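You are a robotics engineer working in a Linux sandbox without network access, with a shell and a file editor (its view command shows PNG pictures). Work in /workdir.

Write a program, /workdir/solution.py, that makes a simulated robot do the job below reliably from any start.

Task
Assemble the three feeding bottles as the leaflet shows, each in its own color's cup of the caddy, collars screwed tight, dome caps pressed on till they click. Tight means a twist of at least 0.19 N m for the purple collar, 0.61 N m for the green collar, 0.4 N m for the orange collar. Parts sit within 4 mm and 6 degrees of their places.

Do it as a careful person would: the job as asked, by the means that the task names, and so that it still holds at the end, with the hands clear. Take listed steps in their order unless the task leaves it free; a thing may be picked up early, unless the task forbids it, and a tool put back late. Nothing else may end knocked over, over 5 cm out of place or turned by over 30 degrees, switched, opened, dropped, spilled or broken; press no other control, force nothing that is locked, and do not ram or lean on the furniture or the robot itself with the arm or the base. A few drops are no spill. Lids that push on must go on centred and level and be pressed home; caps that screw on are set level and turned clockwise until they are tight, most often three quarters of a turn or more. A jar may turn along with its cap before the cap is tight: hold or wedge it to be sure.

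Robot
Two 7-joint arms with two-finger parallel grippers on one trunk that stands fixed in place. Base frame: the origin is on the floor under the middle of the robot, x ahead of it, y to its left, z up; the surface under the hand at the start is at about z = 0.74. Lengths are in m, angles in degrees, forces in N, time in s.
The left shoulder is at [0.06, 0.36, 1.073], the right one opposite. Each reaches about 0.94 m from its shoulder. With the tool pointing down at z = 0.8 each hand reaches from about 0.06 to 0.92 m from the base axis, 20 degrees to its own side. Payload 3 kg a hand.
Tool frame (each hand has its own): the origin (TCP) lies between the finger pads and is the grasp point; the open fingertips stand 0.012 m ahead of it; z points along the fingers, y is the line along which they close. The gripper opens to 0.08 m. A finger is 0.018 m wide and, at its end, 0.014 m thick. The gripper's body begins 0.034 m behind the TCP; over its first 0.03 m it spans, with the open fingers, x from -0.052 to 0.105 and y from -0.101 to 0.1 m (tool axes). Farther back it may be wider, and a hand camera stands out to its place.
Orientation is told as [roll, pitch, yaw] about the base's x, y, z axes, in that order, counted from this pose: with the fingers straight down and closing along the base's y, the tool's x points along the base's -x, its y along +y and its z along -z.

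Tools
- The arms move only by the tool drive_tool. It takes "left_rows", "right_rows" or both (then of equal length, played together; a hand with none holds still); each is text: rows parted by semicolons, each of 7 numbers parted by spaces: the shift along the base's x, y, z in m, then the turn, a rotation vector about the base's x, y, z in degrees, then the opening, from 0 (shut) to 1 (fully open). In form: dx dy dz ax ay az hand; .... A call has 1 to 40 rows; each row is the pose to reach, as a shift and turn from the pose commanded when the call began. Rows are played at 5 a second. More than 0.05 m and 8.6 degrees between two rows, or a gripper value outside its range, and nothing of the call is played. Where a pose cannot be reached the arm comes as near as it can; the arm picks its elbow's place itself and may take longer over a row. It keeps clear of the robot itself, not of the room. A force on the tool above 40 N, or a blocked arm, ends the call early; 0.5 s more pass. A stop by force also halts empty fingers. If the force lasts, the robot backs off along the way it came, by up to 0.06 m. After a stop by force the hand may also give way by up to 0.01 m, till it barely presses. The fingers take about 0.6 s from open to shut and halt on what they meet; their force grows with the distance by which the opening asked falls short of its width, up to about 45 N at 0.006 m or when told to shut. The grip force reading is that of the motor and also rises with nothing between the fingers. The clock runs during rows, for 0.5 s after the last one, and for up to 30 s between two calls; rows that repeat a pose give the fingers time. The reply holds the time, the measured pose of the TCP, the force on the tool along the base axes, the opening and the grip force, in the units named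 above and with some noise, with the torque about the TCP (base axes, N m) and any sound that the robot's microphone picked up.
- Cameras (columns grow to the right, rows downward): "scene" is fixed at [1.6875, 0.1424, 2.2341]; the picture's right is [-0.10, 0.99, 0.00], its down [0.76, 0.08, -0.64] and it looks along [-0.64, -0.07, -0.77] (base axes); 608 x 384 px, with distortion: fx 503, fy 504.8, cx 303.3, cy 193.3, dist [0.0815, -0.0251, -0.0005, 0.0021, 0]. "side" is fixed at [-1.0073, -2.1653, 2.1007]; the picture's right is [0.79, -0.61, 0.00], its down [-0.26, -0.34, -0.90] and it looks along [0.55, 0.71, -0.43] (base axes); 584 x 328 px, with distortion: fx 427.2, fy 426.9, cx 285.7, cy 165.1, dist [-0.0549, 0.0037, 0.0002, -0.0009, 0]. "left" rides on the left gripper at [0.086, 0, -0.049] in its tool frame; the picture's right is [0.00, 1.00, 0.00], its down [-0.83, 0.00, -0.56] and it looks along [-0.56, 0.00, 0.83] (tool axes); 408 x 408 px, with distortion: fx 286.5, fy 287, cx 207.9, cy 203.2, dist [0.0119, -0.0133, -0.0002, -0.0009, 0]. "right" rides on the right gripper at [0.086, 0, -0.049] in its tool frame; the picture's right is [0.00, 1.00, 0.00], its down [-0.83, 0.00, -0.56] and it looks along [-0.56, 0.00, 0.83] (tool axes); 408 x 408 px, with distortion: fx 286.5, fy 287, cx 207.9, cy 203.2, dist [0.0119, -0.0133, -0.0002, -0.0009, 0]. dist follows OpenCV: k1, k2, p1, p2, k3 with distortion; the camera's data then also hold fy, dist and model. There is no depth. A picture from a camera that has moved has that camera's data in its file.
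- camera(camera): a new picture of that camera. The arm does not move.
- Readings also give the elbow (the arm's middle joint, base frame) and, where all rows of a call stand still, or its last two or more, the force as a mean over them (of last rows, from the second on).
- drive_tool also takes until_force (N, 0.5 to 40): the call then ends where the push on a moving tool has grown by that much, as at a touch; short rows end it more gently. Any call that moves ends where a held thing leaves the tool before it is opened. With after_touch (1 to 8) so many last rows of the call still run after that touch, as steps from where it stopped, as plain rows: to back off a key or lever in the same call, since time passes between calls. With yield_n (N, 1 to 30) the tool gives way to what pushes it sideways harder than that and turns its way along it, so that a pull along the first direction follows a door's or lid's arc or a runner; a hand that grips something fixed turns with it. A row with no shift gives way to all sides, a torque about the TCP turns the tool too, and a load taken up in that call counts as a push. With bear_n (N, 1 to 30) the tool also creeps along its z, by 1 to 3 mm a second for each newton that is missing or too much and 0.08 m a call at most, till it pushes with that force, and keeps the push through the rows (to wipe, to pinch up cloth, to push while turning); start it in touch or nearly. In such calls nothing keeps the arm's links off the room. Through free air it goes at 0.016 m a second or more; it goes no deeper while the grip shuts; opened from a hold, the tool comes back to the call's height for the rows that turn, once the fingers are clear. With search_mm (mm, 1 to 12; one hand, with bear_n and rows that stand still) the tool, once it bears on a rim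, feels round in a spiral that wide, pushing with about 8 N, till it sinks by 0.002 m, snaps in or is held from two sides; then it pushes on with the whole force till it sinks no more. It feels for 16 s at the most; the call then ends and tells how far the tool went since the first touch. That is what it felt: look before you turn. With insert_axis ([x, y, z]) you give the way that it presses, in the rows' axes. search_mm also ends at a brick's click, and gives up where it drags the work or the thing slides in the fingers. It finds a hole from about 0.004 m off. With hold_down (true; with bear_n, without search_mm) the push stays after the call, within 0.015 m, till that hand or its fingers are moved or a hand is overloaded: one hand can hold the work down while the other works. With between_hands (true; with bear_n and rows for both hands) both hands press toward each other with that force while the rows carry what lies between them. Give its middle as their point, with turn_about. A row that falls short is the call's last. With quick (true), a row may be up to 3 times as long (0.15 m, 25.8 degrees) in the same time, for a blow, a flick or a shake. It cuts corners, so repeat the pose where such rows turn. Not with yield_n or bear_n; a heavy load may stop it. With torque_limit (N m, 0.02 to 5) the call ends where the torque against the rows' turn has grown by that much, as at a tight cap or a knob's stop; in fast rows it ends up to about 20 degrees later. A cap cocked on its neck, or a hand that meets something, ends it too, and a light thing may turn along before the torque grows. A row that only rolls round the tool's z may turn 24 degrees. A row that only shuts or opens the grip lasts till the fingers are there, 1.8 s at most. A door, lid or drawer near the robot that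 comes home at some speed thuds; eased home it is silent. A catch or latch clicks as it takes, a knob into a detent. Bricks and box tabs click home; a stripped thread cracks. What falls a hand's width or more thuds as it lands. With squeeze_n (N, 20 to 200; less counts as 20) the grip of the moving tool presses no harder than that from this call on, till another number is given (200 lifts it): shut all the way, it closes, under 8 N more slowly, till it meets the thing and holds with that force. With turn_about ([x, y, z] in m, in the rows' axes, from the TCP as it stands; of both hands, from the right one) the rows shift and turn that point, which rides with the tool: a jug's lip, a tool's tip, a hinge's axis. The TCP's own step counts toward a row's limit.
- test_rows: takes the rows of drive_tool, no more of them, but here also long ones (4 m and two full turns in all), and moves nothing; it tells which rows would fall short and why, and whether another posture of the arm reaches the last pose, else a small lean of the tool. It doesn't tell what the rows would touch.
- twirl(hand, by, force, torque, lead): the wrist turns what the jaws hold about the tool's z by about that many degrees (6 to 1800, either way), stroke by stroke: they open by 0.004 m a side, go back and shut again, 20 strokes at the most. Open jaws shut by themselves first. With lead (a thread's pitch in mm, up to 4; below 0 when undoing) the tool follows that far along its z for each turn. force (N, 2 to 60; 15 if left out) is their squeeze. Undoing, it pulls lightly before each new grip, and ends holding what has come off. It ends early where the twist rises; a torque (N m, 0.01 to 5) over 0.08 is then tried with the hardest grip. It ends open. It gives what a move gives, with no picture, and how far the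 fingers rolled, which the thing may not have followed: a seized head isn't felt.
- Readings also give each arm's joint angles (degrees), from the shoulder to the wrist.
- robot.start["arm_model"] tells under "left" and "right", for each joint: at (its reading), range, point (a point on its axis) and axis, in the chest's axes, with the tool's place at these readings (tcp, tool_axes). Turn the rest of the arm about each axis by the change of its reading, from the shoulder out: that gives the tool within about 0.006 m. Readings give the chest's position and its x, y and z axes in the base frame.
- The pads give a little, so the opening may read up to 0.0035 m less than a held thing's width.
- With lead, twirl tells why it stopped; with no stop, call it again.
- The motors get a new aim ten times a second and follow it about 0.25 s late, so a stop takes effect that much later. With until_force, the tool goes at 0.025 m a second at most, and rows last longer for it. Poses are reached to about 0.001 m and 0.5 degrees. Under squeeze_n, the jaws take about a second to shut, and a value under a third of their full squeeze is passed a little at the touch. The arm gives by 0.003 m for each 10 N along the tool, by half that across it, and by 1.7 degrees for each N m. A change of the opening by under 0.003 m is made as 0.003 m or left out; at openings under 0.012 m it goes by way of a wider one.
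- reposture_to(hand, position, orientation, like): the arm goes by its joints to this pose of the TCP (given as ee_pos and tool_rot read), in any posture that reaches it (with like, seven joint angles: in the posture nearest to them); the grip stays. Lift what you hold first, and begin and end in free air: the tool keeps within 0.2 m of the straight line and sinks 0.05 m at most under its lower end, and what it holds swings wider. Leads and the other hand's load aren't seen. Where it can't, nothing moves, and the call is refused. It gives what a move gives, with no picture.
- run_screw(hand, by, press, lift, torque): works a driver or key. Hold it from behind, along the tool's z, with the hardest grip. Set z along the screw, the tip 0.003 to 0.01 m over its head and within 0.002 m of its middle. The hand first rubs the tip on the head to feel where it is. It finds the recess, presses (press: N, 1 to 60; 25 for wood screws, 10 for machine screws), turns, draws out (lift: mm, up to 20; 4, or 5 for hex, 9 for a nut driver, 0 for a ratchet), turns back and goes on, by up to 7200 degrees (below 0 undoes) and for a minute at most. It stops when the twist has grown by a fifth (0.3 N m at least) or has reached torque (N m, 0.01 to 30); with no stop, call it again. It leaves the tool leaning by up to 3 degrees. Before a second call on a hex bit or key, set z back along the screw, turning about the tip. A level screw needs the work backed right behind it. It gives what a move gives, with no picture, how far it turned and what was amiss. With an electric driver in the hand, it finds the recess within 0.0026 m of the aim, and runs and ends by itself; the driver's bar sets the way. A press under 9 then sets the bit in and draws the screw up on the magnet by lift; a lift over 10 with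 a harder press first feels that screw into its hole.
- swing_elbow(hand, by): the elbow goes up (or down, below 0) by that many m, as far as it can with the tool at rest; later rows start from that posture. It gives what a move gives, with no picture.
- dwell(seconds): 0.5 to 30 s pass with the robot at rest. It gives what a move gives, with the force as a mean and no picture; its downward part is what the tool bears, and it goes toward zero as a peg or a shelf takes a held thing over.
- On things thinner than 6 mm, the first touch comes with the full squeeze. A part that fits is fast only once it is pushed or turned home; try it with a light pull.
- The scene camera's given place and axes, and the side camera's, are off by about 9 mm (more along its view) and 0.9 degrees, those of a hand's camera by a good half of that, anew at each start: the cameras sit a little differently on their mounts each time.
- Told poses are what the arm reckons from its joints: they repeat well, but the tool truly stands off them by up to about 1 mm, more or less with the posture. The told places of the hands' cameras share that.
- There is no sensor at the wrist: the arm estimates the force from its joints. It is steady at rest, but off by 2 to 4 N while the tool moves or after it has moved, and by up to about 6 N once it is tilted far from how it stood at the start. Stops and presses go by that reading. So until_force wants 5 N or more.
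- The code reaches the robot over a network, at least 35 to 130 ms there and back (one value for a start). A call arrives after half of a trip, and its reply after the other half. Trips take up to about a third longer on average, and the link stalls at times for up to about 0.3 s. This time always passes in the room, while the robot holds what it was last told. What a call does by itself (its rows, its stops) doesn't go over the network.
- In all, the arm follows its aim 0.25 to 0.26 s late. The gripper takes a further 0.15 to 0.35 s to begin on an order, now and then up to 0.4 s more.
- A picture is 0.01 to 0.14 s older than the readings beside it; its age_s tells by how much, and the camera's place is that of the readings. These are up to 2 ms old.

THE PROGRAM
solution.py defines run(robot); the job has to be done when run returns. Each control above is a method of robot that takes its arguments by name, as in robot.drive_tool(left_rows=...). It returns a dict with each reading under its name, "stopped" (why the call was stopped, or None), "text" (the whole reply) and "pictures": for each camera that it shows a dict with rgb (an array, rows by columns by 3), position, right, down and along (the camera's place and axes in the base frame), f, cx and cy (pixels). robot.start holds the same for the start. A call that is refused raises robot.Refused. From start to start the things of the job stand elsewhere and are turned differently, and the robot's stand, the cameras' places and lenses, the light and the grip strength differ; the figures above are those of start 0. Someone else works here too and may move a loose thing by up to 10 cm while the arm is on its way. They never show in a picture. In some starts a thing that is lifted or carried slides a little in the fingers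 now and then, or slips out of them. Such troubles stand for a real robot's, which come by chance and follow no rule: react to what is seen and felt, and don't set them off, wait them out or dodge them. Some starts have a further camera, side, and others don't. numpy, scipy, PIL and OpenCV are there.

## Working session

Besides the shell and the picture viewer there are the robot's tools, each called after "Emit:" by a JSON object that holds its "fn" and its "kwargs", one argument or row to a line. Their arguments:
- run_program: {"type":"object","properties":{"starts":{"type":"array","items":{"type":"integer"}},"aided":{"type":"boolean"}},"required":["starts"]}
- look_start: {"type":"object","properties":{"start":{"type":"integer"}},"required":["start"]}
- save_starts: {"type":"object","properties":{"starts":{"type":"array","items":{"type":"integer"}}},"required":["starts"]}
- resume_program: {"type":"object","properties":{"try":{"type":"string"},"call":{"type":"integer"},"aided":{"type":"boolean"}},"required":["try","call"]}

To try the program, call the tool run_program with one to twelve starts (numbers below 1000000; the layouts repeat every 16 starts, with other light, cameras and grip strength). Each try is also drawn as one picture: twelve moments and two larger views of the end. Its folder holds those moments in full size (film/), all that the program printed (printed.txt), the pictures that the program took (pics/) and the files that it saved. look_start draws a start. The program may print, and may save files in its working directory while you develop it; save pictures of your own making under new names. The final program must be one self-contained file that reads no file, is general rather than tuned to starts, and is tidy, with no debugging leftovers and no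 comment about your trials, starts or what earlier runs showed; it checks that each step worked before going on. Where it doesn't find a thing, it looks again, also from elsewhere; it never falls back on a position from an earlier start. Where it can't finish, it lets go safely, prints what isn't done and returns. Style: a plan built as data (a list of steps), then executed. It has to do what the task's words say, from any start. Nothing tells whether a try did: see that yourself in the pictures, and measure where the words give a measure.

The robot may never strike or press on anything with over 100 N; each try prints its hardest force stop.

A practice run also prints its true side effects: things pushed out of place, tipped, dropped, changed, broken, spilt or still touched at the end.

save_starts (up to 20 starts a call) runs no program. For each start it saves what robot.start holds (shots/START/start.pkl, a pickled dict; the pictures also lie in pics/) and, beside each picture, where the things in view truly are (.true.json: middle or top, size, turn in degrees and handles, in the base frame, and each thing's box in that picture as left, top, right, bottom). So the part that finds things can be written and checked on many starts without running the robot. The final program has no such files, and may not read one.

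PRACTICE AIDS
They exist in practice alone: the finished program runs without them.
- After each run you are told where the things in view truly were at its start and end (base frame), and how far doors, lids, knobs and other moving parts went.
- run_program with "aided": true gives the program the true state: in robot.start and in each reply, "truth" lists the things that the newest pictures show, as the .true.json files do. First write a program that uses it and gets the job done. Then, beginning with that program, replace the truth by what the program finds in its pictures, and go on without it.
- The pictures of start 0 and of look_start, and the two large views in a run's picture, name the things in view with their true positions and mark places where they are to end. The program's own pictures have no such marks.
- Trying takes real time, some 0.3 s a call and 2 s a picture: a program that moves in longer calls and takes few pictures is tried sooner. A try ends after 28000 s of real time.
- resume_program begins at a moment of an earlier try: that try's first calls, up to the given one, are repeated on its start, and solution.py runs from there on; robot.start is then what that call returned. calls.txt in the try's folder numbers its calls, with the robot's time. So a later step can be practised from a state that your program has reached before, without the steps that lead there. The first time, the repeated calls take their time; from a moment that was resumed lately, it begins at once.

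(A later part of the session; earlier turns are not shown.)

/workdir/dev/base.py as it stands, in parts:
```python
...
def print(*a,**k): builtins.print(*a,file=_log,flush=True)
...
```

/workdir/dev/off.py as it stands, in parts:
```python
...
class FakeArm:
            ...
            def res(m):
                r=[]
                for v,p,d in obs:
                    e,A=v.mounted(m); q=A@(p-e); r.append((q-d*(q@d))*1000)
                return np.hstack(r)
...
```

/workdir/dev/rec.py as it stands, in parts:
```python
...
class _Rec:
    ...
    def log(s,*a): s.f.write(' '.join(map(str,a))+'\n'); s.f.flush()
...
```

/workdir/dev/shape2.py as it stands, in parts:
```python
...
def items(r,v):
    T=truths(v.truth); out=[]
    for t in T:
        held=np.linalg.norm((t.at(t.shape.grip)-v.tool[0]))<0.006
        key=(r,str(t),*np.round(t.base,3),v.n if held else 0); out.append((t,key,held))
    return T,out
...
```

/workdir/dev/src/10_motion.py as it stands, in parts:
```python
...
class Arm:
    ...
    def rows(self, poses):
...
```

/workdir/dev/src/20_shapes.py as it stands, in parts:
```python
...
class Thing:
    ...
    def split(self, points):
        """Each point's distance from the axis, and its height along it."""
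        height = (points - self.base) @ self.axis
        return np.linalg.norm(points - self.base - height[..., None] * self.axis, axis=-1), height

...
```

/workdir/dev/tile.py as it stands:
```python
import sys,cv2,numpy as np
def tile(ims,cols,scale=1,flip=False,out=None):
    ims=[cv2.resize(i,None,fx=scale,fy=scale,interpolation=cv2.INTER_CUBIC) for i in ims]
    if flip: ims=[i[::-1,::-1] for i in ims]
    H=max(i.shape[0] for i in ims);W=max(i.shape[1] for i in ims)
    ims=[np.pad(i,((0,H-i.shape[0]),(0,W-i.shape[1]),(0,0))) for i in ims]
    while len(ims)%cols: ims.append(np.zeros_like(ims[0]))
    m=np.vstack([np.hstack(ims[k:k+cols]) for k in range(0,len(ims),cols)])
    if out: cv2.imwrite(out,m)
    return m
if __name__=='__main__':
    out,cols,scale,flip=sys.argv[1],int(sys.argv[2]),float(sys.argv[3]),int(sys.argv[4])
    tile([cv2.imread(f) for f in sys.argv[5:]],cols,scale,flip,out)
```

```bash
cd /workdir/dev; cat t8.py t7.py rec.py hook.py; cat E.sh S.sh; ls ../runs | tail -30; ls ../runs/042_start211
```

```text
# survey on recorded runs: true against false candidates
from off import *
want=[seated(k,c,UP).sort for k in PARTS for c in COLOURS]
for r in sorted(glob.glob('/workdir/runs/'+sys.argv[1])):
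    arms,V=load(r); V=V[:6]
    if not V or not V[0].truth: continue
    T=truths(list({(t['name'],round(t['centre'][0],2),round(t['centre'][1],2)):t for v in V for t in v.truth}.values()))
    found=candidates(V,want+[('cup',c) for c in COLOURS]); cups=pick_cups(found); parts,miss=pick_parts(found,want,cups or [])
    ok=lambda t:any(x.sort==t.sort and apart(x,t)<0.025 for x in T)
    off=[t for t in found if t.kind!='cup' and all(apart(x,t)>0.04 for x in T)]
    marg=min([p.score-t.score for p in parts for t in found if t is not p and not ok(t) and (apart(t,p)<0.035 or t in off and t.sort==p.sort)]+[1])
    print(r[14:],'bad',[str(p) for p in parts if not ok(p)],miss,f'foot {min(footing(V,t) for t in T if t.kind!="cup"):.2f} smin {min(p.score for p in parts):.2f} margin {marg:.2f} off',[(str(t),round(t.score,2),round(footing(V,t),2)) for t in off[:2]],flush=True)
from off import *
import ast
def views_of(run,idx):
    r='/workdir/runs/'+run; arms,V=load(r)
    M=ast.literal_eval([l for l in open(r+'/log.txt') if 'align_cameras [' in l][-1].split('align_cameras ')[1])
    for a,m in zip(arms.values(),M): a.mount=np.r_[np.array(m[:3])/1000,np.radians(m[3:])]
    vs=[V[i] for i in idx]
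    for v in vs: v.remount()
    return vs
if __name__=='__main__':
    vs=views_of('041_start2',[106,107,108,109]); p=np.array([0.787,0.0493,0])
    others=[seated(k,'purple',p) for k in('cup','bottle','nipple')]; ims=[]
    for w in (vs[:1],vs[1:]):
        level=Thing('collar','purple',np.array([*p[:2],0.8492])); fit([level],w,sliding(0.005),others); free=level.copy(); fit([free],w,sliding(0.006)+[Freedom(UP,0.009)],others)
        print(level.base,level.score,free.base,free.score); ims+=[draw(v,[free],1,others) for v in w]
    tile(ims,4,1,True,'../v/a.png')

# ---- development recorder (not part of the final program)
import pickle as _pk, time as _time
class _Rec:
    def __init__(s,r):
        s.r=r; s.start=r.start; s.Refused=r.Refused; s.shots=[]; s.f=open('log.txt','w'); s.last=r.start; s.n=0; s.tag=''
    def log(s,*a): s.f.write(' '.join(map(str,a))+'\n'); s.f.flush()
    def __getattr__(s,name):
        fn=getattr(s.r,name)
        def call(**k):
            rep=fn(**k); s.n+=1
            if name=='camera':
                c=k['camera']
                s.shots.append(dict(cam=c,n=s.n,tag=s.tag,pic=rep['pictures'][c],truth=rep.get('truth'),read={a:b for a,b in s.last.items() if a not in('pictures','truth','arm_model')}))
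                s.log(f'#{s.n} pic {len(s.shots)-1} {c}')
            elif name=='test_rows': s.log(f'#{s.n} test',rep['text'])
            else:
                s.last=rep; o={a:b for a,b in k.items() if not a.endswith('_rows')}
                for h in('left','right'):
                    if h+'_rows' in k or k.get('hand')==h:
                        n=k.get(h+'_rows','').count(';')+1
                        s.log(f"#{s.n} [{rep['clock']:.0f}] {h[0].upper()} {n}r p={rep[h+'_ee_pos']} r={rep[h+'_tool_rot']} F={rep[h+'_contact_force']} Tz={rep[h+'_ft_torque'][2]} w={rep[h+'_gripper_width']} q={[round(v) for v in rep[h+'_joint angles']]} {o or ''}")
                ex=[l for l in rep['text'].split('\n') if not l.startswith(('left_','right_','clock','chest','left joints allow','right joints allow','stops so far','head pan'))]
                if ex: s.log('    >>',' | '.join(ex).replace('the force on the tool changed by as much as was asked; the commanded pose now lies on the row'+chr(39)+'s line, as far along as the tool got','touch')[:400])
            return rep
        return call
    def save(s): _pk.dump(s.shots,open('shots.pkl','wb'))

import traceback as _tb
_run=run
def _tp(rob,t):
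    T=rob.shots[-1]['truth'] if rob.shots else None
    if not T: return ''
    key={'bottle':'feeding','assembly':'feeding','cup':'caddy'}.get(t.kind,t.kind); c=t.at(0.053 if t.shape.sleeve else t.shape.height/2)
    C=[x for x in T if key in x['name'] and (t.kind in('nipple','cup') or t.colour in x['name'])]
    if not C: return 'true:-'
    x=min(C,key=lambda x:np.linalg.norm(np.array(x['centre'])-c)); p=np.array(x['centre'],float)
    if t.kind=='cup': p=p+(COLOURS.index(t.colour)-1)*CUP_PITCH*heading(x['yaw']); p[2]=c[2]
    return f"err={np.round((c-p)*1000,1)} tilt={x['tilt']}"
def run(robot):
    rob=_Rec(robot)
    def D(t): return f'{t} {np.round(t.base,4)} lean={t.lean:.1f} s={t.score:.2f} {_tp(rob,t)}'
    def wrap(name,after=None):
        fn=getattr(Job,name)
        def w(self,*a,**k):
            if after is None: rob.tag=name; rob.log('==',name,*[str(x) if not isinstance(x,Arm) else x.side for x in a if not isinstance(x,(np.ndarray,list))])
            try: r=fn(self,*a,**k)
            except Setback as e:
                if not getattr(e,'told',0): rob.log('!! setback in',name,e); e.told=1
                raise
            except Exception as e:
                if not getattr(e,'told',0): rob.log('!! EXC in',name,repr(e),_tb.format_exc()); e.told=1
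                raise
            if after: rob.log('  --',name,after(self,r,*a))
            return r
        setattr(Job,name,w)
    if not getattr(Job,'wrapped',0):
        Job.wrapped=1
        for n in('seat','run_down','tighten','bring_caddy','set_down','take','put_on','cap','press','recover','shift','shove'):
            if hasattr(Job,n): wrap(n)
        wrap('survey',lambda j,r:'\n     '.join(['']+[D(t) for t in j.things()]+[str(np.round(a.mount,4)) for a in j.arms]+[str(np.round(j.ground.foot[10:-10:6],2).tolist())]))
        wrap('take_stock',lambda j,r:f'{len(j.loose)} loose, missing {j.missing} cup '+D(j.cups[1]))
        wrap('examine',lambda j,r,p,c:f'{r} {c} {np.round(p,3)} '+(D(j.loose[-1]) if r else ''))
        wrap('align_cameras',lambda j,r:str([np.round(np.r_[a.mount[:3]*1000,np.degrees(a.mount[3:])],2).tolist() for a in j.arms]))
        wrap('sight',lambda j,r,v,t,*a:f'{r} '+D(t))
        wrap('see_held',lambda j,r,a,v:D(a.load[0][0])+f' in tool {np.round(a.load[0][1]*1000,1)} {np.round(np.degrees(a.load[0][2][:2]),1)}')
        wrap('aim_point',lambda j,r,v,k,c,h:f'{np.round(r,4)} '+(D(j.cup(c)) if k=='bottle' else ''))
        wrap('sits',lambda j,r,t,c,v,*x:f'{r} {len(v)}v '+D(t))
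        wrap('twist',lambda j,r,*a:f'{r:.2f}')
    if CHAOS and 'stop' in CHAOS:
        globals().setdefault('_bp',build_plan); globals()['build_plan']=lambda:_bp()[:CHAOS['stop']]
    if CHAOS:
        rng=np.random.default_rng(int(abs(robot.start['left_ee_pos'][0])*1e4)+CHAOS_SEED); cross=getattr(Mover,'cross0',Mover.cross); Mover.cross0=cross; left=[CHAOS_MAX]
        def slip(self,arm,goal):
            if arm.load and left[0] and rng.random()<CHAOS.get('assembly' if len(arm.load)>1 else arm.load[0][0].kind,0) and not arm.load[0][0].fallen and abs(goal[4])<3 and np.linalg.norm((goal-arm.aim)[:2])>0.05:
                left[0]-=1; arm.rebase(); line=[arm.drawn_in(p) for p in arm.line(goal,0.04,7.)]; k=int(max(0,rng.random()*1.5-0.5)*len(line)) if CHAOS_SEED<100 else int(len(line)*rng.uniform(0.65,0.95)); line=(line+[goal]*3)[:k+3]
                if k>36: return cross(self,arm,goal)
                rows=arm.rows(line).split(';'); w=(arm.width+0.006)/0.08
                rows=[r if i<k else ' '.join(r.split()[:6]+[str(w)]) for i,r in enumerate(rows)]
                arm.read(self.robot.drive_tool(**{arm.side+'_rows':';'.join(rows)}),line[-1][3]); arm.rebase()
                rob.log('** dropped',*[str(l[0]) for l in arm.load],k,'of',len(line)); raise Setback(f'test drop of {arm.load[0][0]} {len(arm.load)}')
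            cross(self,arm,goal)
        Mover.cross=slip
    import builtins
    def _p(*a):
        rob.log('PRINT',*a)
        if str(a[0]).startswith(('Done','Not done')): builtins.print(str(a[0])[:150],f'({rob.setbacks} setbacks)')
        else: rob.setbacks+=1
    globals()['print']=_p; rob.setbacks=0
    dif=getattr(Job,'dif0',Job.differences); Job.dif0=dif
    def _d(self,view):
        P=list(dif(self,view))
        if P: rob.log('  -- differences',np.round(P,3).tolist(),'tool',np.round(view.tool[0],2))
        return P
    Job.differences=_d
    try: _run(rob)
    except Exception: rob.log(_tb.format_exc()); builtins.print(_tb.format_exc()[-300:])
    finally: rob.save()
#!/bin/sh
# events of one run: E.sh RUN [first] [count]
grep -E "^(!!|\*\*|  -- examine|== shove|  -- sits False)" /workdir/runs/$1/log.txt | grep -v "test drop" | sed 's/  -- examine/ ex/; s/setback in //; s/something on the table has been moved/MOVED/; s/stopped in row//; s/; the commanded.*//' | sed -E 's/ +/ /g' | cut -c1-140 | uniq -c | sed -E 's/^ +1 //' | tail -n +${2:-1} | head -${3:-20}
#!/bin/sh
# context of the n-th setback: S.sh RUN n lines
f=$(ls /workdir/runs/$1*/log.txt); n=$(grep -n '^!!' $f | sed -n "$2p" | cut -d: -f1); head -$n $f | tail -${3:-14} | sed -E 's/ q=\[[^]]*\]//' | cut -c1-${4:-170}
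038_start8
039_start11
039_start12
039_start15
039_start2
039_start3
039_start5
040_start11
040_start12
040_start15
040_start2
040_start3
040_start9
041_start12
041_start15
041_start2
041_start3
041_start9
042_start200
042_start201
042_start202
042_start203
042_start204
042_start205
042_start206
042_start207
042_start208
042_start209
042_start210
042_start211
calls.txt
film
film.png
log.txt
pics
printed.txt
shots.pkl
solution.py
```

```bash
cd /workdir/dev; head -c 5000 ../runs/042_start211/log.txt; cat ed.py
```

```text
#1 [1] L 2r p=[0.6497, 0.0105, 1.0805] r=[-0.1, -0.1, 0.1] F=[0.0, -0.3, 1.1] Tz=-0.12 w=0.08 q=[26, 25, 6, 83, -2, 72, 32] 
#2 [2] R 2r p=[0.3597, -0.3918, 1.0804] r=[0.1, 0.0, 0.0] F=[-0.9, 0.0, -1.8] Tz=-0.04 w=0.08 q=[6, -48, -10, 158, -8, 70, 2] 
#3 [5] L 11r p=[0.3998, 0.3303, 1.14] r=[-0.1, 0.0, 0.1] F=[-0.1, -0.7, 2.7] Tz=0.02 w=0.08 q=[13, -40, -6, 145, -4, 75, 9] 
#3 [5] R 11r p=[0.4009, -0.3295, 1.1396] r=[0.1, 0.1, 0.0] F=[-0.2, 1.0, 0.2] Tz=0.05 w=0.08 q=[10, -40, -4, 145, -3, 75, 8] 
#4 pic 0 left
#5 pic 1 right
#6 [8] L 13r p=[0.6209, 0.2996, 1.1202] r=[-0.3, -0.1, -90.0] F=[0.2, -1.3, 2.2] Tz=0.11 w=0.08 q=[26, 1, -20, 110, 1, 69, -84] 
#6 [8] R 13r p=[0.6199, -0.3, 1.1196] r=[0.0, 0.1, 89.9] F=[-1.4, 1.6, -0.2] Tz=0.03 w=0.08 q=[24, 1, -18, 110, 0, 69, -84] 
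#7 pic 2 left
#8 pic 3 right
#9 [13] L 21r p=[0.6198, 0.1855, 1.1199] r=[0.1, -0.1, 72.3] F=[-1.7, 0.9, 0.8] Tz=-0.05 w=0.08 q=[32, 5, -15, 105, 1, 70, 89] 
#9 [13] R 21r p=[0.6204, -0.1857, 1.1207] r=[-0.1, -0.2, -72.5] F=[-1.4, -0.6, 0.3] Tz=-0.04 w=0.08 q=[29, 5, -12, 105, 1, 70, 89] 
#10 [14] L 2r p=[0.6196, 0.1801, 1.1199] r=[0.1, -0.1, 79.8] F=[0.3, -0.7, 3.6] Tz=0.03 w=0.08 q=[32, 5, -15, 105, 1, 70, 97] 
#10 [14] R 2r p=[0.6204, -0.1805, 1.1206] r=[-0.1, -0.2, -79.9] F=[-0.6, -1.0, 0.4] Tz=0.06 w=0.08 q=[30, 6, -12, 104, 1, 70, 97] 
#11 pic 4 left
#12 pic 5 right
#13 [17] L 10r p=[0.35, 0.5004, 1.0994] r=[-0.1, 0.0, -0.1] F=[-0.2, -1.3, 1.6] Tz=0.01 w=0.08 q=[23, -56, -39, 151, -32, 80, 5] 
#13 [17] R 10r p=[0.3501, -0.4994, 1.0995] r=[0.0, -0.1, 0.2] F=[0.1, 1.4, 0.5] Tz=0.04 w=0.08 q=[20, -55, -37, 151, -30, 79, 3] 
#14 [19] L 1r p=[0.3498, 0.5001, 1.0996] r=[-0.1, -0.1, -0.1] F=[-2.9, -1.4, 3.0] Tz=0.04 w=0.08 q=[-25, -43, 0, 153, 0, 70, -26] {'hand': 'left', 'position': [0.35, 0.5, 1.1], 'orientation': [0.0, 0.0, 0.0], 'like': [-26.0, -43.0, 0.0, 153.0, 0.0, 70.0, -26.0]}
  -- survey 
     purple cup [ 0.6744 -0.0894  0.749 ] lean=0.0 s=0.89 err=[ 2.2 -2.   0. ] tilt=0
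     green cup [ 0.6837 -0.1739  0.749 ] lean=0.0 s=0.87 err=[ 2.7 -1.9  0. ] tilt=0
     orange cup [ 0.693  -0.2584  0.749 ] lean=0.0 s=0.82 err=[ 3.1 -1.9  0. ] tilt=0
     orange collar [ 0.8451 -0.4867  0.74  ] lean=0.0 s=0.90 err=[ 3.1 -1.7 -0.1] tilt=0
     green collar [0.5621 0.1107 0.74  ] lean=0.0 s=0.89 err=[ 1.1 -1.3 -0.1] tilt=0
     purple collar [ 0.4549 -0.5349  0.74  ] lean=0.0 s=0.88 err=[ 1.9 -1.9 -0.1] tilt=0
     nipple [ 0.5477 -0.2697  0.74  ] lean=0.0 s=0.87 err=[ 1.7 -1.7  0.7] tilt=0
     nipple [ 0.5392 -0.0176  0.74  ] lean=0.0 s=0.85 err=[ 1.2 -1.6  0.6] tilt=0
     nipple [ 0.7202 -0.3635  0.74  ] lean=0.0 s=0.85 err=[ 2.2 -1.5  0.6] tilt=0
     orange dome [ 0.4579 -0.257   0.74  ] lean=0.0 s=0.84 err=[ 1.9 -2.   0.5] tilt=0
     orange bottle [0.8444 0.1449 0.74  ] lean=0.0 s=0.76 err=[ 1.4 -0.1  0. ] tilt=0
     green bottle [ 0.688  -0.5167  0.74  ] lean=0.0 s=0.76 err=[ 2.  -1.7  0. ] tilt=0
     purple bottle [0.7455 0.0913 0.74  ] lean=0.0 s=0.76 err=[ 1.5 -0.7  0. ] tilt=0
     green dome [ 0.4153 -0.1155  0.74  ] lean=0.0 s=0.73 err=[ 1.3 -1.5  0.5] tilt=0
     purple dome [ 0.5051 -0.0959  0.74  ] lean=0.0 s=0.72 err=[ 1.1 -0.9  0.5] tilt=0
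     [ 0.0042  0.003   0.0053 -0.0141 -0.0058  0.0008]
     [ 0.0003  0.0015  0.0012 -0.0008  0.004  -0.0073]
     [1.01, 1.0, 1.06, 1.06, 1.06, 1.06, 0.83, 0.83, 0.83, 0.83, 0.83, 0.83, 0.83, 1.05, 1.05, 1.05, 1.05, 1.05, 1.05, 1.05, 0.96, 0.6, 0.6, 0.6]
#15 [32] L 16r p=[0.7456, 0.0914, 0.8904] r=[-0.1, -0.1, -46.1] F=[-1.7, 1.1, 1.8] Tz=-0.07 w=0.08 q=[8, 47, 19, 78, -16, 58, -17] 
#16 [33] L 2r p=[0.7456, 0.0915, 0.8904] r=[-0.1, -0.1, -46.1] F=[-1.7, 1.3, 1.7] Tz=-0.06 w=0.08 q=[8, 47, 19, 78, -16, 58, -17] 
#17 [34] L 2r p=[0.7456, 0.0915, 0.8905] r=[-0.1, -0.1, -46.1] F=[-1.7, 1.2, 1.7] Tz=-0.07 w=0.08 q=[8, 47, 19, 78, -16, 58, -17] 
#18 pic 6 left
#19 [36] L 7r p=[0.7454, 0.0914, 0.8896] r=[0.1, 0.1, -151.7] F=[-0.6, 1.8, 1.9] Tz=0.0 w=0.08 q=[-4, 52, 37, 77, -32, 62, -115] 
#20 [36] L 2r p=[0.7457, 0.0911, 0.8907] r=[0.1, 0.1, -151.5] F=[-0.6, 1.3, 2.3] Tz=-0.02 w=0.08 q=[-4, 52, 37, 77, -32, 62, -114] 
#21 pic 7 left
#22 [39] L 8r p=[0.7462, 0.0911, 0.8903] r=[0.0, -0.2, 1.6] F=[-0.1, 0.8, 1.5] Tz=0.05 w=0.08 q=[13, 46, 12, 78, -10, 57, 28] 
#23 [40] L 4r p=[0.7457, 0.0902, 0.8902] r=[-0.1, -0.1, 58.6] F=[-0.1, -0.3, 1.3] Tz=-0.08 w=0.08 q=[20, 45, 1, 78, -1, 57, 81] 
#24 [41] L 2r p=[0.7451, 0.0923, 0.8901] r=[-0.1, -0.1, 58.5] F=[-0.9, -1.4, 2.5] Tz=-0.03 w=0.08 q=[20, 45, 1, 79, -1, 57, 80] 
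#25 pic 8 left
#26 [42] L 1r p=[0.7457, 0.0919, 0.9176] r=[-0.1, -0.1, 58.5] F=[-1.6, 1.7, 2.3] Tz=-0.01 w=0.08 q=[20, 43, 1, 78, -1, 59, 80] 
#27 [46] L 16r p=[0.3498, 0.5003, 1.1003] r=[0.0, -0.1, 0.0] F=[-0.1, 1.3, 2.5] Tz=0.06 w=0.08 q=[-4, -46, -19, 153, -14, 72, -13] 
#28 [47] R 1r p=[0.3493, -0.4996, 1.0996] r=[0.0, -0.1, 0.0] F=[-1.8, 0.5, -0.7] Tz=0.04 w=0.08 q=[-8, -45, -16, 153, -12, 71, -15] {'hand': 'right', 'by': 0.3}
    >> right hand out of reach, approached as far aclass F:
    def __init__(f,p): f.p='/workdir/dev/'+p; f.s=open(f.p).read()
    def rep(f,a,b):
        assert f.s.count(a)==1,(f.s.count(a),a); f.s=f.s.replace(a,b)
    def between(f,a,b,new):
        assert f.s.count(a)==1,(f.s.count(a),a)
        i=f.s.index(a); j=f.s.index(b,i); f.s=f.s[:i]+new+f.s[j:]
    def save(f): open(f.p,'w').write(f.s)
```

```bash
cd /workdir/dev; grep -E "^(==|!!|  -- (align|sight|see_held|aim_point|sits|twist|take_stock|examine))" ../runs/042_start211/log.txt | sed -E 's/ lean=0.0//; s/ tilt=0//; s/ +/ /g' | cut -c1-130 | head -120
```

```text
 -- align_cameras [[5.26, 1.17, 7.48, -0.65, -0.22, 0.06], [0.24, 4.04, 0.66, -0.33, 0.23, -0.44]]
== bring_caddy
== seat bottle purple
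== take left purple bottle
 -- sight True purple bottle [0.744 0.0921 0.74 ] s=0.85 err=[0. 0.1 0. ]
 -- sight True purple bottle [0.7438 0.092 0.74 ] s=0.87 err=[-0.2 0. 0. ]
== put_on left purple
!! setback in put_on stopped in row 3 (left hand): the held thing left the tool; the commanded pose is now the measured one
== recover
 -- examine True purple [0.821 0.098 0.77 ] purple bottle [0.775 0.1035 0.768 ] lean=90.0 s=0.86 err=[-0.1 -0.3 0. ] tilt=90
 -- take_stock 12 loose, missing [] cup green cup [ 0.6838 -0.1742 0.749 ] s=0.94 err=[ 2.8 -2.2 0. ]
== seat bottle purple
== shift purple bottle
== take left purple bottle
 -- sight True purple bottle [0.7754 0.1033 0.768 ] lean=90.0 s=0.87 err=[ 0.3 -0.5 0. ] tilt=90
 -- sight True purple bottle [0.7771 0.1034 0.768 ] lean=90.0 s=0.57 err=[ 2. -0.4 0. ] tilt=90
== set_down left
 -- see_held purple bottle [0.7766 0.1035 0.9285] lean=90.0 s=0.57 err=[ 1.5 -0.5 0.5] tilt=90 in tool [10.4 0.2 -4.8] [-51.9 0. ]
 -- examine True purple [0.66 0.24 0.768] purple bottle [0.6191 0.2485 0.768 ] lean=90.0 s=0.90 err=[ 0.1 -0.3 1. ] tilt=90
== shift purple bottle
== take left purple bottle
 -- sight True purple bottle [0.6193 0.2486 0.768 ] lean=90.0 s=0.95 err=[ 0.4 -0.3 1. ] tilt=90
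 -- sight True purple bottle [0.6195 0.2485 0.768 ] lean=90.0 s=0.97 err=[ 0.5 -0.3 1. ] tilt=90
== set_down left
 -- see_held purple bottle [0.6194 0.2487 0.9428] lean=90.0 s=0.98 err=[ 0.5 -0.2 0.8] tilt=90 in tool [88. 0.1 51.8] [-49.5 -0. ]
 -- examine True purple [0.66 0.24 0.78] purple bottle [0.6598 0.2396 0.74 ] s=0.84 err=[-0.2 -0.4 0. ]
== take left purple bottle
 -- sight True purple bottle [0.6598 0.2398 0.74 ] s=0.85 err=[-0.2 -0.2 0. ]
 -- sight True purple bottle [0.6598 0.2396 0.74 ] s=0.87 err=[-0.2 -0.4 0. ]
== put_on left purple
 -- see_held purple bottle [ 0.6745 -0.0889 0.8056] lean=0.2 s=0.86 err=[-0.4 -0.1 -0.4] in tool [ 2.000e-01 -1.000e-01 1.024e+02]
 -- aim_point [ 0.6718 -0.088 0.749 ] purple cup [ 0.6718 -0.088 0.749 ] s=0.92 err=[-0.3 -0.5 0. ]
 -- sits True 1v purple bottle [ 0.6725 -0.0885 0.749 ] s=0.92 err=[ 0.5 -0.5 0. ]
== seat bottle green
== take right green bottle
 -- sight True green bottle [ 0.6872 -0.5169 0.74 ] s=0.82 err=[ 1.2 -1.9 0. ]
 -- sight True green bottle [ 0.6871 -0.517 0.74 ] s=0.84 err=[ 1.1 -2. 0. ]
== put_on right green
 -- see_held green bottle [ 0.6825 -0.1745 0.8053] lean=0.3 s=0.81 err=[ 2.7 -1.5 0.3] in tool [ 0.6 -1.3 101.8] [-0.2 -0.1]
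 -- aim_point [ 0.6839 -0.1743 0.749 ] green cup [ 0.6839 -0.1743 0.749 ] s=0.87 err=[ 2.9 -2.3 0. ]
 -- sits True 1v green bottle [ 0.6839 -0.1738 0.749 ] s=0.99 err=[ 2.9 -1.8 0. ]
== seat bottle orange
== shift orange bottle
== take left orange bottle
 -- sight True orange bottle [0.8427 0.1472 0.74 ] s=0.82 err=[-0.3 0.2 0. ]
 -- sight True orange bottle [0.8428 0.1473 0.74 ] s=0.85 err=[-0.2 0.3 0. ]
== set_down left
 -- see_held orange bottle [0.842 0.1486 0.8818] lean=0.4 s=0.89 err=[-0.7 0.4 0.8] in tool [20.6 1.2 99.4] [-11.6 -0.1]
!! setback in set_down stopped in row 5 (left hand): the held thing left the tool; the commanded pose is now the measured one
== recover
 -- examine True orange [0.844 0.147 0.77 ] orange bottle [0.7967 0.126 0.768 ] lean=90.0 s=0.91 err=[-0.2 -0.3 0. ] tilt=90
 -- take_stock 10 loose, missing [] cup green cup [ 0.6836 -0.1735 0.749 ] s=0.78 err=[ 2.6 -1.5 0. ]
== seat bottle orange
== shift orange bottle
== take left orange bottle
 -- sight True orange bottle [0.7973 0.1261 0.768 ] lean=90.0 s=0.89 err=[ 0.5 -0.2 0. ] tilt=90
 -- sight True orange bottle [0.7984 0.1263 0.768 ] lean=90.0 s=0.49 err=[ 1.6 -0. 0. ] tilt=90
== set_down left
 -- see_held orange bottle [0.7979 0.1266 0.9354] lean=90.2 s=0.49 err=[2. 0.5 0.3] tilt=90 in tool [11.4 0. -4.8] [-51.9 0. ]
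 -- examine True orange [0.801 0.22 0.768] orange bottle [0.8012 0.262 0.768 ] lean=90.0 s=0.90 err=[ 0.1 -0. 1. ] tilt=90
== shift orange bottle
== take left orange bottle
 -- sight True orange bottle [0.8011 0.2614 0.768 ] lean=90.0 s=0.99 err=[ 0.1 -0.6 1. ] tilt=90
 -- sight True orange bottle [0.8011 0.2613 0.768 ] lean=90.0 s=1.00 err=[ 0. -0.7 1. ] tilt=90
== set_down left
 -- see_held orange bottle [0.8012 0.2613 0.9058] lean=90.0 s=0.63 err=[ 0.2 -0.7 0.8] tilt=90 in tool [102.1 -0.2 0.3] [-57.3 -0.
 -- examine True orange [0.801 0.221 0.767] orange bottle [0.7875 0.1814 0.768 ] lean=90.0 s=0.90 err=[ 0.3 -0.3 1. ] tilt=90
== shift orange bottle
== take left orange bottle
 -- sight True orange bottle [0.7871 0.1816 0.768 ] lean=90.0 s=0.86 err=[-0.1 -0.1 1. ] tilt=90
 -- sight True orange bottle [0.7872 0.1819 0.768 ] lean=90.0 s=0.64 err=[-0. 0.1 1. ] tilt=90
== set_down left
 -- see_held orange bottle [0.7868 0.1818 0.9453] lean=89.9 s=0.64 err=[0.5 0.1 0.4] tilt=90 in tool [-92.4 0.7 42.7] [52. -0.]
 -- examine True orange [0.42 0.161 0.78 ] orange bottle [0.4195 0.1606 0.74 ] s=0.79 err=[ 0.5 -0.4 0. ]
== take right orange bottle
 -- sight True orange bottle [0.4231 0.1593 0.74 ] s=0.74 err=[ 4.1 -1.7 0. ]
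 -- sight True orange bottle [0.4225 0.1593 0.74 ] s=0.80 err=[ 3.5 -1.7 0. ]
== put_on right orange
!! setback in put_on stopped in row 4 (right hand): the held thing left the tool; the commanded pose is now the measured one
== recover
 -- examine True orange [0.476 0.169 0.768] orange bottle [0.4387 0.1643 0.768 ] lean=90.0 s=0.89 err=[-0.4 -0.1 0. ] tilt=90
 -- take_stock 10 loose, missing [] cup green cup [ 0.6836 -0.1736 0.749 ] s=0.78 err=[ 2.6 -1.6 0. ]
== seat bottle orange
== shift orange bottle
== take left orange bottle
 -- sight True orange bottle [0.4387 0.165 0.768 ] lean=90.0 s=0.96 err=[-0.4 0.6 0. ] tilt=90
 -- sight True orange bottle [0.4389 0.1648 0.768 ] lean=90.0 s=0.93 err=[-0.2 0.5 0. ] tilt=90
== set_down left
 -- see_held orange bottle [0.4378 0.1656 0.9691] lean=89.5 s=0.89 err=[0.7 0.4 0.6] tilt=90 in tool [72.5 1.3 73.1] [-40.1 -0. ]
!! setback in set_down stopped in row 18 (left hand): the held thing left the tool; the commanded pose is now the measured one
== recover
 -- examine True orange [0.345 0.243 0.765] orange bottle [0.3502 0.2284 0.8459] lean=179.9 s=0.83 err=[ 0.2 0.3 -0.1] tilt=180
 -- take_stock 10 loose, missing [] cup green cup [ 0.6837 -0.1739 0.749 ] s=0.78 err=[ 2.7 -1.9 0. ]
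== seat bottle orange
== shift orange bottle
== take left orange bottle
 -- sight True orange bottle [0.3501 0.2281 0.8459] lean=179.9 s=0.83 err=[ 0.1 0. -0.1] tilt=180
 -- sight True orange bottle [0.3501 0.2283 0.8459] lean=179.9 s=0.83 err=[ 0.1 0.2 -0.1] tilt=180
== set_down left
 -- see_held orange bottle [0.3498 0.2295 0.9868] lean=179.8 s=0.92 err=[-0.3 0.4 0.8] tilt=180 in tool [-9.2 -0.7 -9.2] [28.4 0. 
 -- examine True orange [0.5 0.26 0.768] orange bottle [0.5328 0.2823 0.768 ] lean=90.0 s=0.89 err=[0.5 0.3 0. ] tilt=90
== shift orange bottle
== take left orange bottle
 -- sight True orange bottle [0.5332 0.2826 0.768 ] lean=90.0 s=0.85 err=[0.9 0.6 0. ] tilt=90
 -- sight True orange bottle [0.5337 0.283 0.768 ] lean=90.0 s=0.32 err=[1.5 1. 0. ] tilt=90
== set_down left
 -- see_held orange bottle [0.5334 0.2823 0.9454] lean=90.0 s=0.32 err=[1.1 0.5 0.4] tilt=91 in tool [-92.2 0.3 43.2] [51.9 -0. ]
 -- examine True orange [0.42 0.16 0.78] orange bottle [0.4198 0.1605 0.74 ] s=0.78 err=[-0.2 -0.5 0. ]
== take right orange bottle
 -- sight True orange bottle [0.4234 0.1594 0.74 ] s=0.75 err=[ 3.4 -1.6 0. ]
 -- sight True orange bottle [0.4232 0.1595 0.74 ] s=0.81 err=[ 3.2 -1.5 0. ]
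== put_on right orange
 -- see_held orange bottle [ 0.6942 -0.2576 0.8065] lean=0.1 s=0.85 err=[ 1.1 -1.5 1.5] tilt=1 in tool [ 0.5 1.1 100.7] [-0. 0.]
 -- aim_point [ 0.6925 -0.2587 0.749 ] orange cup [ 0.6925 -0.2587 0.749 ] s=0.80 err=[ 2.6 -2.1 0. ]
 -- sits True 1v orange bottle [ 0.693 -0.26 0.749] s=0.94 err=[ 2. -2. 0.]
== seat nipple purple
== take right nipple
 -- sight True nipple [ 0.5414 -0.0178 0.74 ] s=0.91 err=[ 3.4 -1.8 0.6]
 -- sight True nipple [ 0.5415 -0.0176 0.74 ] s=0.85 err=[ 3.5 -1.6 0.6]
== put_on right purple
```

```bash
cd /workdir/dev; cat off.py; cat > errs.py <<'E'
import sys,re,numpy as np,glob
for r in sorted(glob.glob('/workdir/runs/'+sys.argv[1])):
    last={}; cam=None; rows={'L':[],'R':[]}
    for l in open(r+'/log.txt'):
        m=re.match(r'#\d+ \[\d+\] ([LR]) \d+r p=(\[.*?\]) r=(\[.*?\])',l)
        if m: last[m[1]]=(eval(m[2]),eval(m[3]))
        m=re.match(r'#\d+ pic \d+ (\w)',l)
        if m: cam=m[1].upper()
        m=re.match(r'  -- sight True (.*?) \[.*lean=0.0 s=(\S+) err=\[(.*?)\] tilt=0',l)
        if m and float(m[2])>0.6:
            e=np.array(m[3].split(),float); p,o=last[cam]
            if np.abs(e[:2]).max()<8: rows[cam].append((o[2],*p,*e[:2],m[1]))
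    out=r[14:]
    for c,R in rows.items():
        if len(R)<4: continue
        a=np.radians([x[0] for x in R]); E=np.array([x[4:6] for x in R])
        A=np.zeros((2*len(R),4)); A[::2]=np.c_[np.ones(len(a)),0*a,np.cos(a),-np.sin(a)]; A[1::2]=np.c_[0*a,np.ones(len(a)),np.sin(a),np.cos(a)]
        s=np.linalg.solve(A.T@A+0.01*np.eye(4),A.T@E.ravel()); res=E.ravel()-A@s
        out+=f' | {c} n={len(R)} world {np.round(s[:2],1)} tool {np.round(s[2:],1)} res {res.std():.1f} max {np.linalg.norm(E,axis=1).max():.1f}'
        if len(sys.argv)>2 and sys.argv[2]==c:
            for x in R: print(x)
    print(out)
E
python errs.py '042_*'; python errs.py '042_start211' R | cut -c1-100 | head -60
```

```text
import glob,pickle,types,sys,time
src=''.join(open(f).read() for f in sorted(glob.glob('/workdir/dev/src/*.py')))
exec(compile(src,'src','exec'))
from tile import tile
np.set_printoptions(precision=2,suppress=True,linewidth=200)
RUNS=sorted(glob.glob('/workdir/runs/01[56]_*'))
PITCH=[0.085]
class FakeArm:
    def __init__(s,side): s.side=side; s.mount=np.zeros(6); s.sign=1 if side=='left' else -1; s.load=None
def load(run):
    arms={h:FakeArm(h) for h in('left','right')}; out=[]
    for s in pickle.load(open(run+'/shots.pkl','rb')):
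        if s['cam'] not in arms: continue
        a=arms[s['cam']]; p=s['pic']; h=a.side
        if h+'_ee_pos' in s['read']:
            a.pos=np.array(s['read'][h+'_ee_pos']); a.axes=Rotation.from_euler('xyz',s['read'][h+'_tool_rot'],degrees=True).as_matrix()@DOWN; a.width=s['read'][h+'_gripper_width']
        else: continue
        v=View(p,a); v.tag=s['tag']; v.truth=s['truth']; v.raw=p['rgb']; v.tool=(a.pos,a.axes,a.width); v.n=s.get('n'); out.append(v)
    return arms,out
def truths(T):
    out=[]
    for t in T or []:
        n=t['name']; c=np.array(t['centre'],float)
        if n=='leaflet': continue
        if 'caddy' in n:
            for k,col in zip((-1,0,1),COLOURS): out.append(Thing('cup',col,np.array([*c[:2],TABLE+0.009])+k*PITCH[0]*heading(t['yaw'])))
            continue
        kind='bottle' if 'feeding' in n else 'nipple' if 'nipple' in n else 'collar' if 'collar' in n else 'dome'
        if t['tilt']>10: continue
        z=c[2]-KINDS[kind].height/2
        if abs(z-TABLE)<0.002: z=TABLE
        out.append(Thing(kind,'orange' if kind=='nipple' else n.split()[0],np.array([*c[:2],z])))
    return out
def draw(v,things,scale=2,others=None):
    im=cv2.resize(v.raw[...,::-1].copy(),None,fx=scale,fy=scale,interpolation=cv2.INTER_CUBIC)
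    for t in things:
        _,px,n=v.edges(t,[o for o in (others if others is not None else things) if o is not t])
        for p in px: cv2.circle(im,tuple(np.round(((p+0.5)*scale-0.5)*16).astype(int)),12,(0,255,255) if t.colour!='orange' else (255,255,0),-1,cv2.LINE_AA,4)
    cs,_=cv2.findContours(cv2.resize(v.fingers,None,fx=scale,fy=scale),0,1); cv2.drawContours(im,cs,-1,(0,0,255),1)
    return im
def truecal(arms,views):
    """calibrate the mounts against the true places"""
    for it in range(3):
        for a in arms.values():
            obs=[]
            for v in views:
                if v.arm is not a: continue
                T=truths(v.truth)
                for t in T:
                    if t.base[2]>0.752: continue
                    c=t.copy()
                    if len(v.edges(t,[o for o in T if o is not t])[0])<40: continue
                    if fit([c],[v],sliding(0.012 if it==0 else 0.004),[o for o in T if o is not t])>0.6: obs.append((v,t.middle,unit(v.axes@(c.middle-v.eye))))
            def res(m):
                r=[]
                for v,p,d in obs:
                    e,A=v.mounted(m); q=A@(p-e); r.append((q-d*(q@d))*1000)
                return np.hstack(r)
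            if len(obs)>5: a.mount=least_squares(res,a.mount,loss='soft_l1',f_scale=0.7,x_scale=0.01).x; a.rms=np.sqrt(np.mean(res(a.mount)**2)*1.5)
        for v in views: v.remount()
if __name__=='__main__':
    M={}
    for r in RUNS:
        t0=time.time(); arms,V=load(r); truecal(arms,V); M[r]={h:a.mount for h,a in arms.items()}
        print(r[-8:],[(np.r_[a.mount[:3]*1000,np.degrees(a.mount[3:])],round(a.rms,2)) for a in arms.values()],round(time.time()-t0))
    pickle.dump(M,open('mounts.pkl','wb'))
    tile([draw(v,truths(v.truth)) for v in V[6:12]],3,1,True,'../v/a.png')
042_start200 | L n=17 world [ 0.1 -0.7] tool [ 0.1 -0.1] res 0.4 max 1.4 | R n=37 world [-1.1  1.2] tool [ 0.3 -0.3] res 0.4 max 2.5
042_start201 | L n=24 world [-0.   0.4] tool [ 0.5 -0.1] res 0.5 max 1.8 | R n=28 world [1.1 0.9] tool [0.5 0.1] res 0.4 max 3.2
042_start202 | L n=28 world [-0.5 -0.4] tool [ 0.1 -0. ] res 0.5 max 1.7 | R n=23 world [0.  1.3] tool [ 0.  -0.2] res 0.4 max 2.3
042_start203 | L n=16 world [-0.3 -0.2] tool [0.4 0.2] res 0.4 max 1.3 | R n=33 world [1.  0.2] tool [0.2 0.1] res 0.5 max 2.8
042_start204 | L n=13 world [-1.1  0.7] tool [1.  0.1] res 0.5 max 2.1 | R n=34 world [ 0.9 -2.2] tool [0.3 0.1] res 0.5 max 3.0
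042_start205 | L n=5 world [ 1.3 -1. ] tool [-1.7 -0.4] res 0.2 max 1.2 | R n=47 world [-1.   0.9] tool [ 0.2 -0.2] res 0.3 max 2.1
042_start206 | L n=23 world [ 0.1 -0.2] tool [-0.1  0.1] res 0.4 max 1.2 | R n=26 world [-0.2  1.3] tool [ 0.4 -0.1] res 0.4 max 2.7
042_start207 | L n=27 world [-0.2 -0.2] tool [ 0.5 -0.1] res 0.5 max 1.8 | R n=24 world [0.1 1.3] tool [0.8 0.1] res 0.4 max 2.8
042_start208 | L n=21 world [-0.7  0.4] tool [ 0.  -0.2] res 0.4 max 1.5 | R n=29 world [1.2 0.8] tool [0.6 0. ] res 0.4 max 3.3
042_start209 | L n=29 world [-0.1  0.1] tool [ 0.7 -0. ] res 0.4 max 1.5 | R n=19 world [0.5 1.4] tool [ 0.4 -0.1] res 0.4 max 3.1
042_start210 | L n=42 world [ 0.5 -0.2] tool [0.2 0.2] res 0.3 max 1.6 | R n=8 world [-1.3  1.4] tool [ 1.4 -0.9] res 0.2 max 1.5
042_start211 | L n=6 world [ 1.  -0.4] tool [-1.2  0.1] res 0.2 max 0.4 | R n=55 world [ 3. -1.] tool [-0.4 -0.4] res 0.9 max 7.2
(-14.0, 0.6866, -0.5158, 0.8972, np.float64(1.2), np.float64(-1.9), 'green bottle')
(-14.0, 0.6869, -0.5167, 0.8763, np.float64(1.1), np.float64(-2.0), 'green bottle')
(54.9, 0.4189, 0.1605, 0.8963, np.float64(4.1), np.float64(-1.7), 'orange bottle')
(54.8, 0.4232, 0.1591, 0.8763, np.float64(3.5), np.float64(-1.7), 'orange bottle')
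(55.2, 0.4185, 0.1594, 0.8971, np.float64(3.4), np.float64(-1.6), 'orange bottle')
(55.2, 0.4235, 0.1593, 0.8764, np.float64(3.2), np.float64(-1.5), 'orange bottle')
(35.5, 0.5391, -0.0161, 0.8969, np.float64(3.4), np.float64(-1.8), 'nipple')
(35.5, 0.5414, -0.0178, 0.8152, np.float64(3.5), np.float64(-1.6), 'nipple')
(23.4, 0.676, -0.0902, 0.9082, np.float64(3.0), np.float64(-1.8), 'purple bottle')
(10.6, 0.5475, -0.2701, 0.9371, np.float64(2.2), np.float64(-1.3), 'nipple')
(10.6, 0.5481, -0.2699, 0.8151, np.float64(2.6), np.float64(-1.1), 'nipple')
(46.3, 0.683, -0.1735, 0.9086, np.float64(2.8), np.float64(-1.7), 'green bottle')
(-30.6, 0.7206, -0.3638, 0.9364, np.float64(1.7), np.float64(-2.0), 'nipple')
(-30.5, 0.7198, -0.3639, 0.8155, np.float64(2.3), np.float64(-2.2), 'nipple')
(39.0, 0.6933, -0.2603, 0.9078, np.float64(1.9), np.float64(-1.5), 'orange bottle')
(-24.1, 0.4545, -0.5357, 0.9362, np.float64(1.3), np.float64(-1.7), 'purple collar')
(-24.0, 0.4544, -0.5345, 0.7943, np.float64(2.2), np.float64(-2.0), 'purple collar')
(43.6, 0.6769, -0.0902, 0.945, np.float64(2.6), np.float64(-1.6), 'purple bottle')
(43.6, 0.6769, -0.0902, 0.945, np.float64(3.6), np.float64(-1.1), 'nipple')
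(-156.3, 0.6753, -0.0895, 0.9185, np.float64(1.8), np.float64(-1.7), 'purple collar')
(-156.2, 0.6739, -0.0893, 0.9177, np.float64(2.9), np.float64(-1.3), 'purple collar')
(-156.0, 0.6753, -0.0889, 0.9173, np.float64(3.3), np.float64(-0.7), 'purple collar')
(-156.4, 0.6772, -0.0869, 0.9175, np.float64(5.5), np.float64(1.3), 'purple collar')
(-156.4, 0.6853, -0.0831, 0.9181, np.float64(6.4), np.float64(1.5), 'purple collar')
(43.6, 0.6844, -0.0861, 0.9183, np.float64(3.0), np.float64(-1.3), 'purple collar')
(43.3, 0.5613, 0.1119, 0.9364, np.float64(3.5), np.float64(-1.4), 'green collar')
(42.9, 0.5645, 0.1106, 0.794, np.float64(3.7), np.float64(-0.3), 'green collar')
(46.2, 0.6877, -0.1723, 0.9443, np.float64(3.1), np.float64(-1.4), 'green bottle')
(46.2, 0.6877, -0.1723, 0.9443, np.float64(3.5), np.float64(-0.6), 'nipple')
(-163.2, 0.6902, -0.1704, 0.9182, np.float64(1.7), np.float64(-1.4), 'green collar')
(-163.5, 0.687, -0.1709, 0.9171, np.float64(2.8), np.float64(-1.1), 'green collar')
(-163.4, 0.688, -0.171, 0.9176, np.float64(3.5), np.float64(-0.8), 'green collar')
(-163.2, 0.6911, -0.1699, 0.9178, np.float64(5.0), np.float64(-0.7), 'green collar')
(46.6, 0.6916, -0.1711, 0.9181, np.float64(3.5), np.float64(0.1), 'green collar')
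(-9.1, 0.8457, -0.4863, 0.936, np.float64(2.1), np.float64(-2.2), 'orange collar')
(-9.0, 0.843, -0.4865, 0.7941, np.float64(3.0), np.float64(-1.4), 'orange collar')
(-13.6, 0.8004, -0.5393, 0.9375, np.float64(1.4), np.float64(-2.1), 'orange collar')
(-13.6, 0.7993, -0.5395, 0.7932, np.float64(2.4), np.float64(-1.9), 'orange collar')
(39.2, 0.6961, -0.2571, 0.9451, np.float64(2.3), np.float64(-1.5), 'orange bottle')
(39.2, 0.6961, -0.2571, 0.9451, np.float64(4.3), np.float64(-0.8), 'nipple')
(-170.5, 0.6965, -0.2549, 0.9172, np.float64(1.0), np.float64(-1.1), 'orange collar')
(-170.7, 0.6934, -0.2566, 0.918, np.float64(1.4), np.float64(-1.3), 'orange collar')
(-170.4, 0.6951, -0.2557, 0.9183, np.float64(3.5), np.float64(-1.0), 'orange collar')
(-170.5, 0.6967, -0.2545, 0.9178, np.float64(3.8), np.float64(-0.8), 'orange collar')
(-170.6, 0.6977, -0.2542, 0.9179, np.float64(7.1), np.float64(-1.2), 'orange collar')
(49.4, 0.7057, -0.2533, 0.9183, np.float64(3.2), np.float64(-1.0), 'orange collar')
(30.8, 0.5048, -0.0952, 0.9368, np.float64(2.7), np.float64(-1.1), 'purple dome')
(30.9, 0.5067, -0.0963, 0.8107, np.float64(3.0), np.float64(-0.7), 'purple dome')
(23.6, 0.6971, -0.0839, 0.9495, np.float64(2.8), np.float64(-1.5), 'purple collar')
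(34.5, 0.4152, -0.1152, 0.9439, np.float64(2.8), np.float64(-0.6), 'green dome')
(34.5, 0.4167, -0.1142, 0.8112, np.float64(3.1), np.float64(-0.6), 'green dome')
(36.9, 0.7022, -0.1671, 0.95, np.float64(3.1), np.float64(-1.1), 'green collar')
(14.4, 0.4579, -0.257, 0.9437, np.float64(2.9), np.float64(-1.0), 'orange dome')
(14.4, 0.4586, -0.2562, 0.8113, np.float64(3.2), np.float64(-1.2), 'orange dome')
(29.6, 0.7051, -0.2516, 0.9497, np.float64(2.8), np.float64(-1.3), 'orange collar')
042_start211 | L n=6 world [ 1.  -0.4] tool [-1.2  0.1] res 0.2 max 0.4 | R n=55 world [ 3. -1.] too
```

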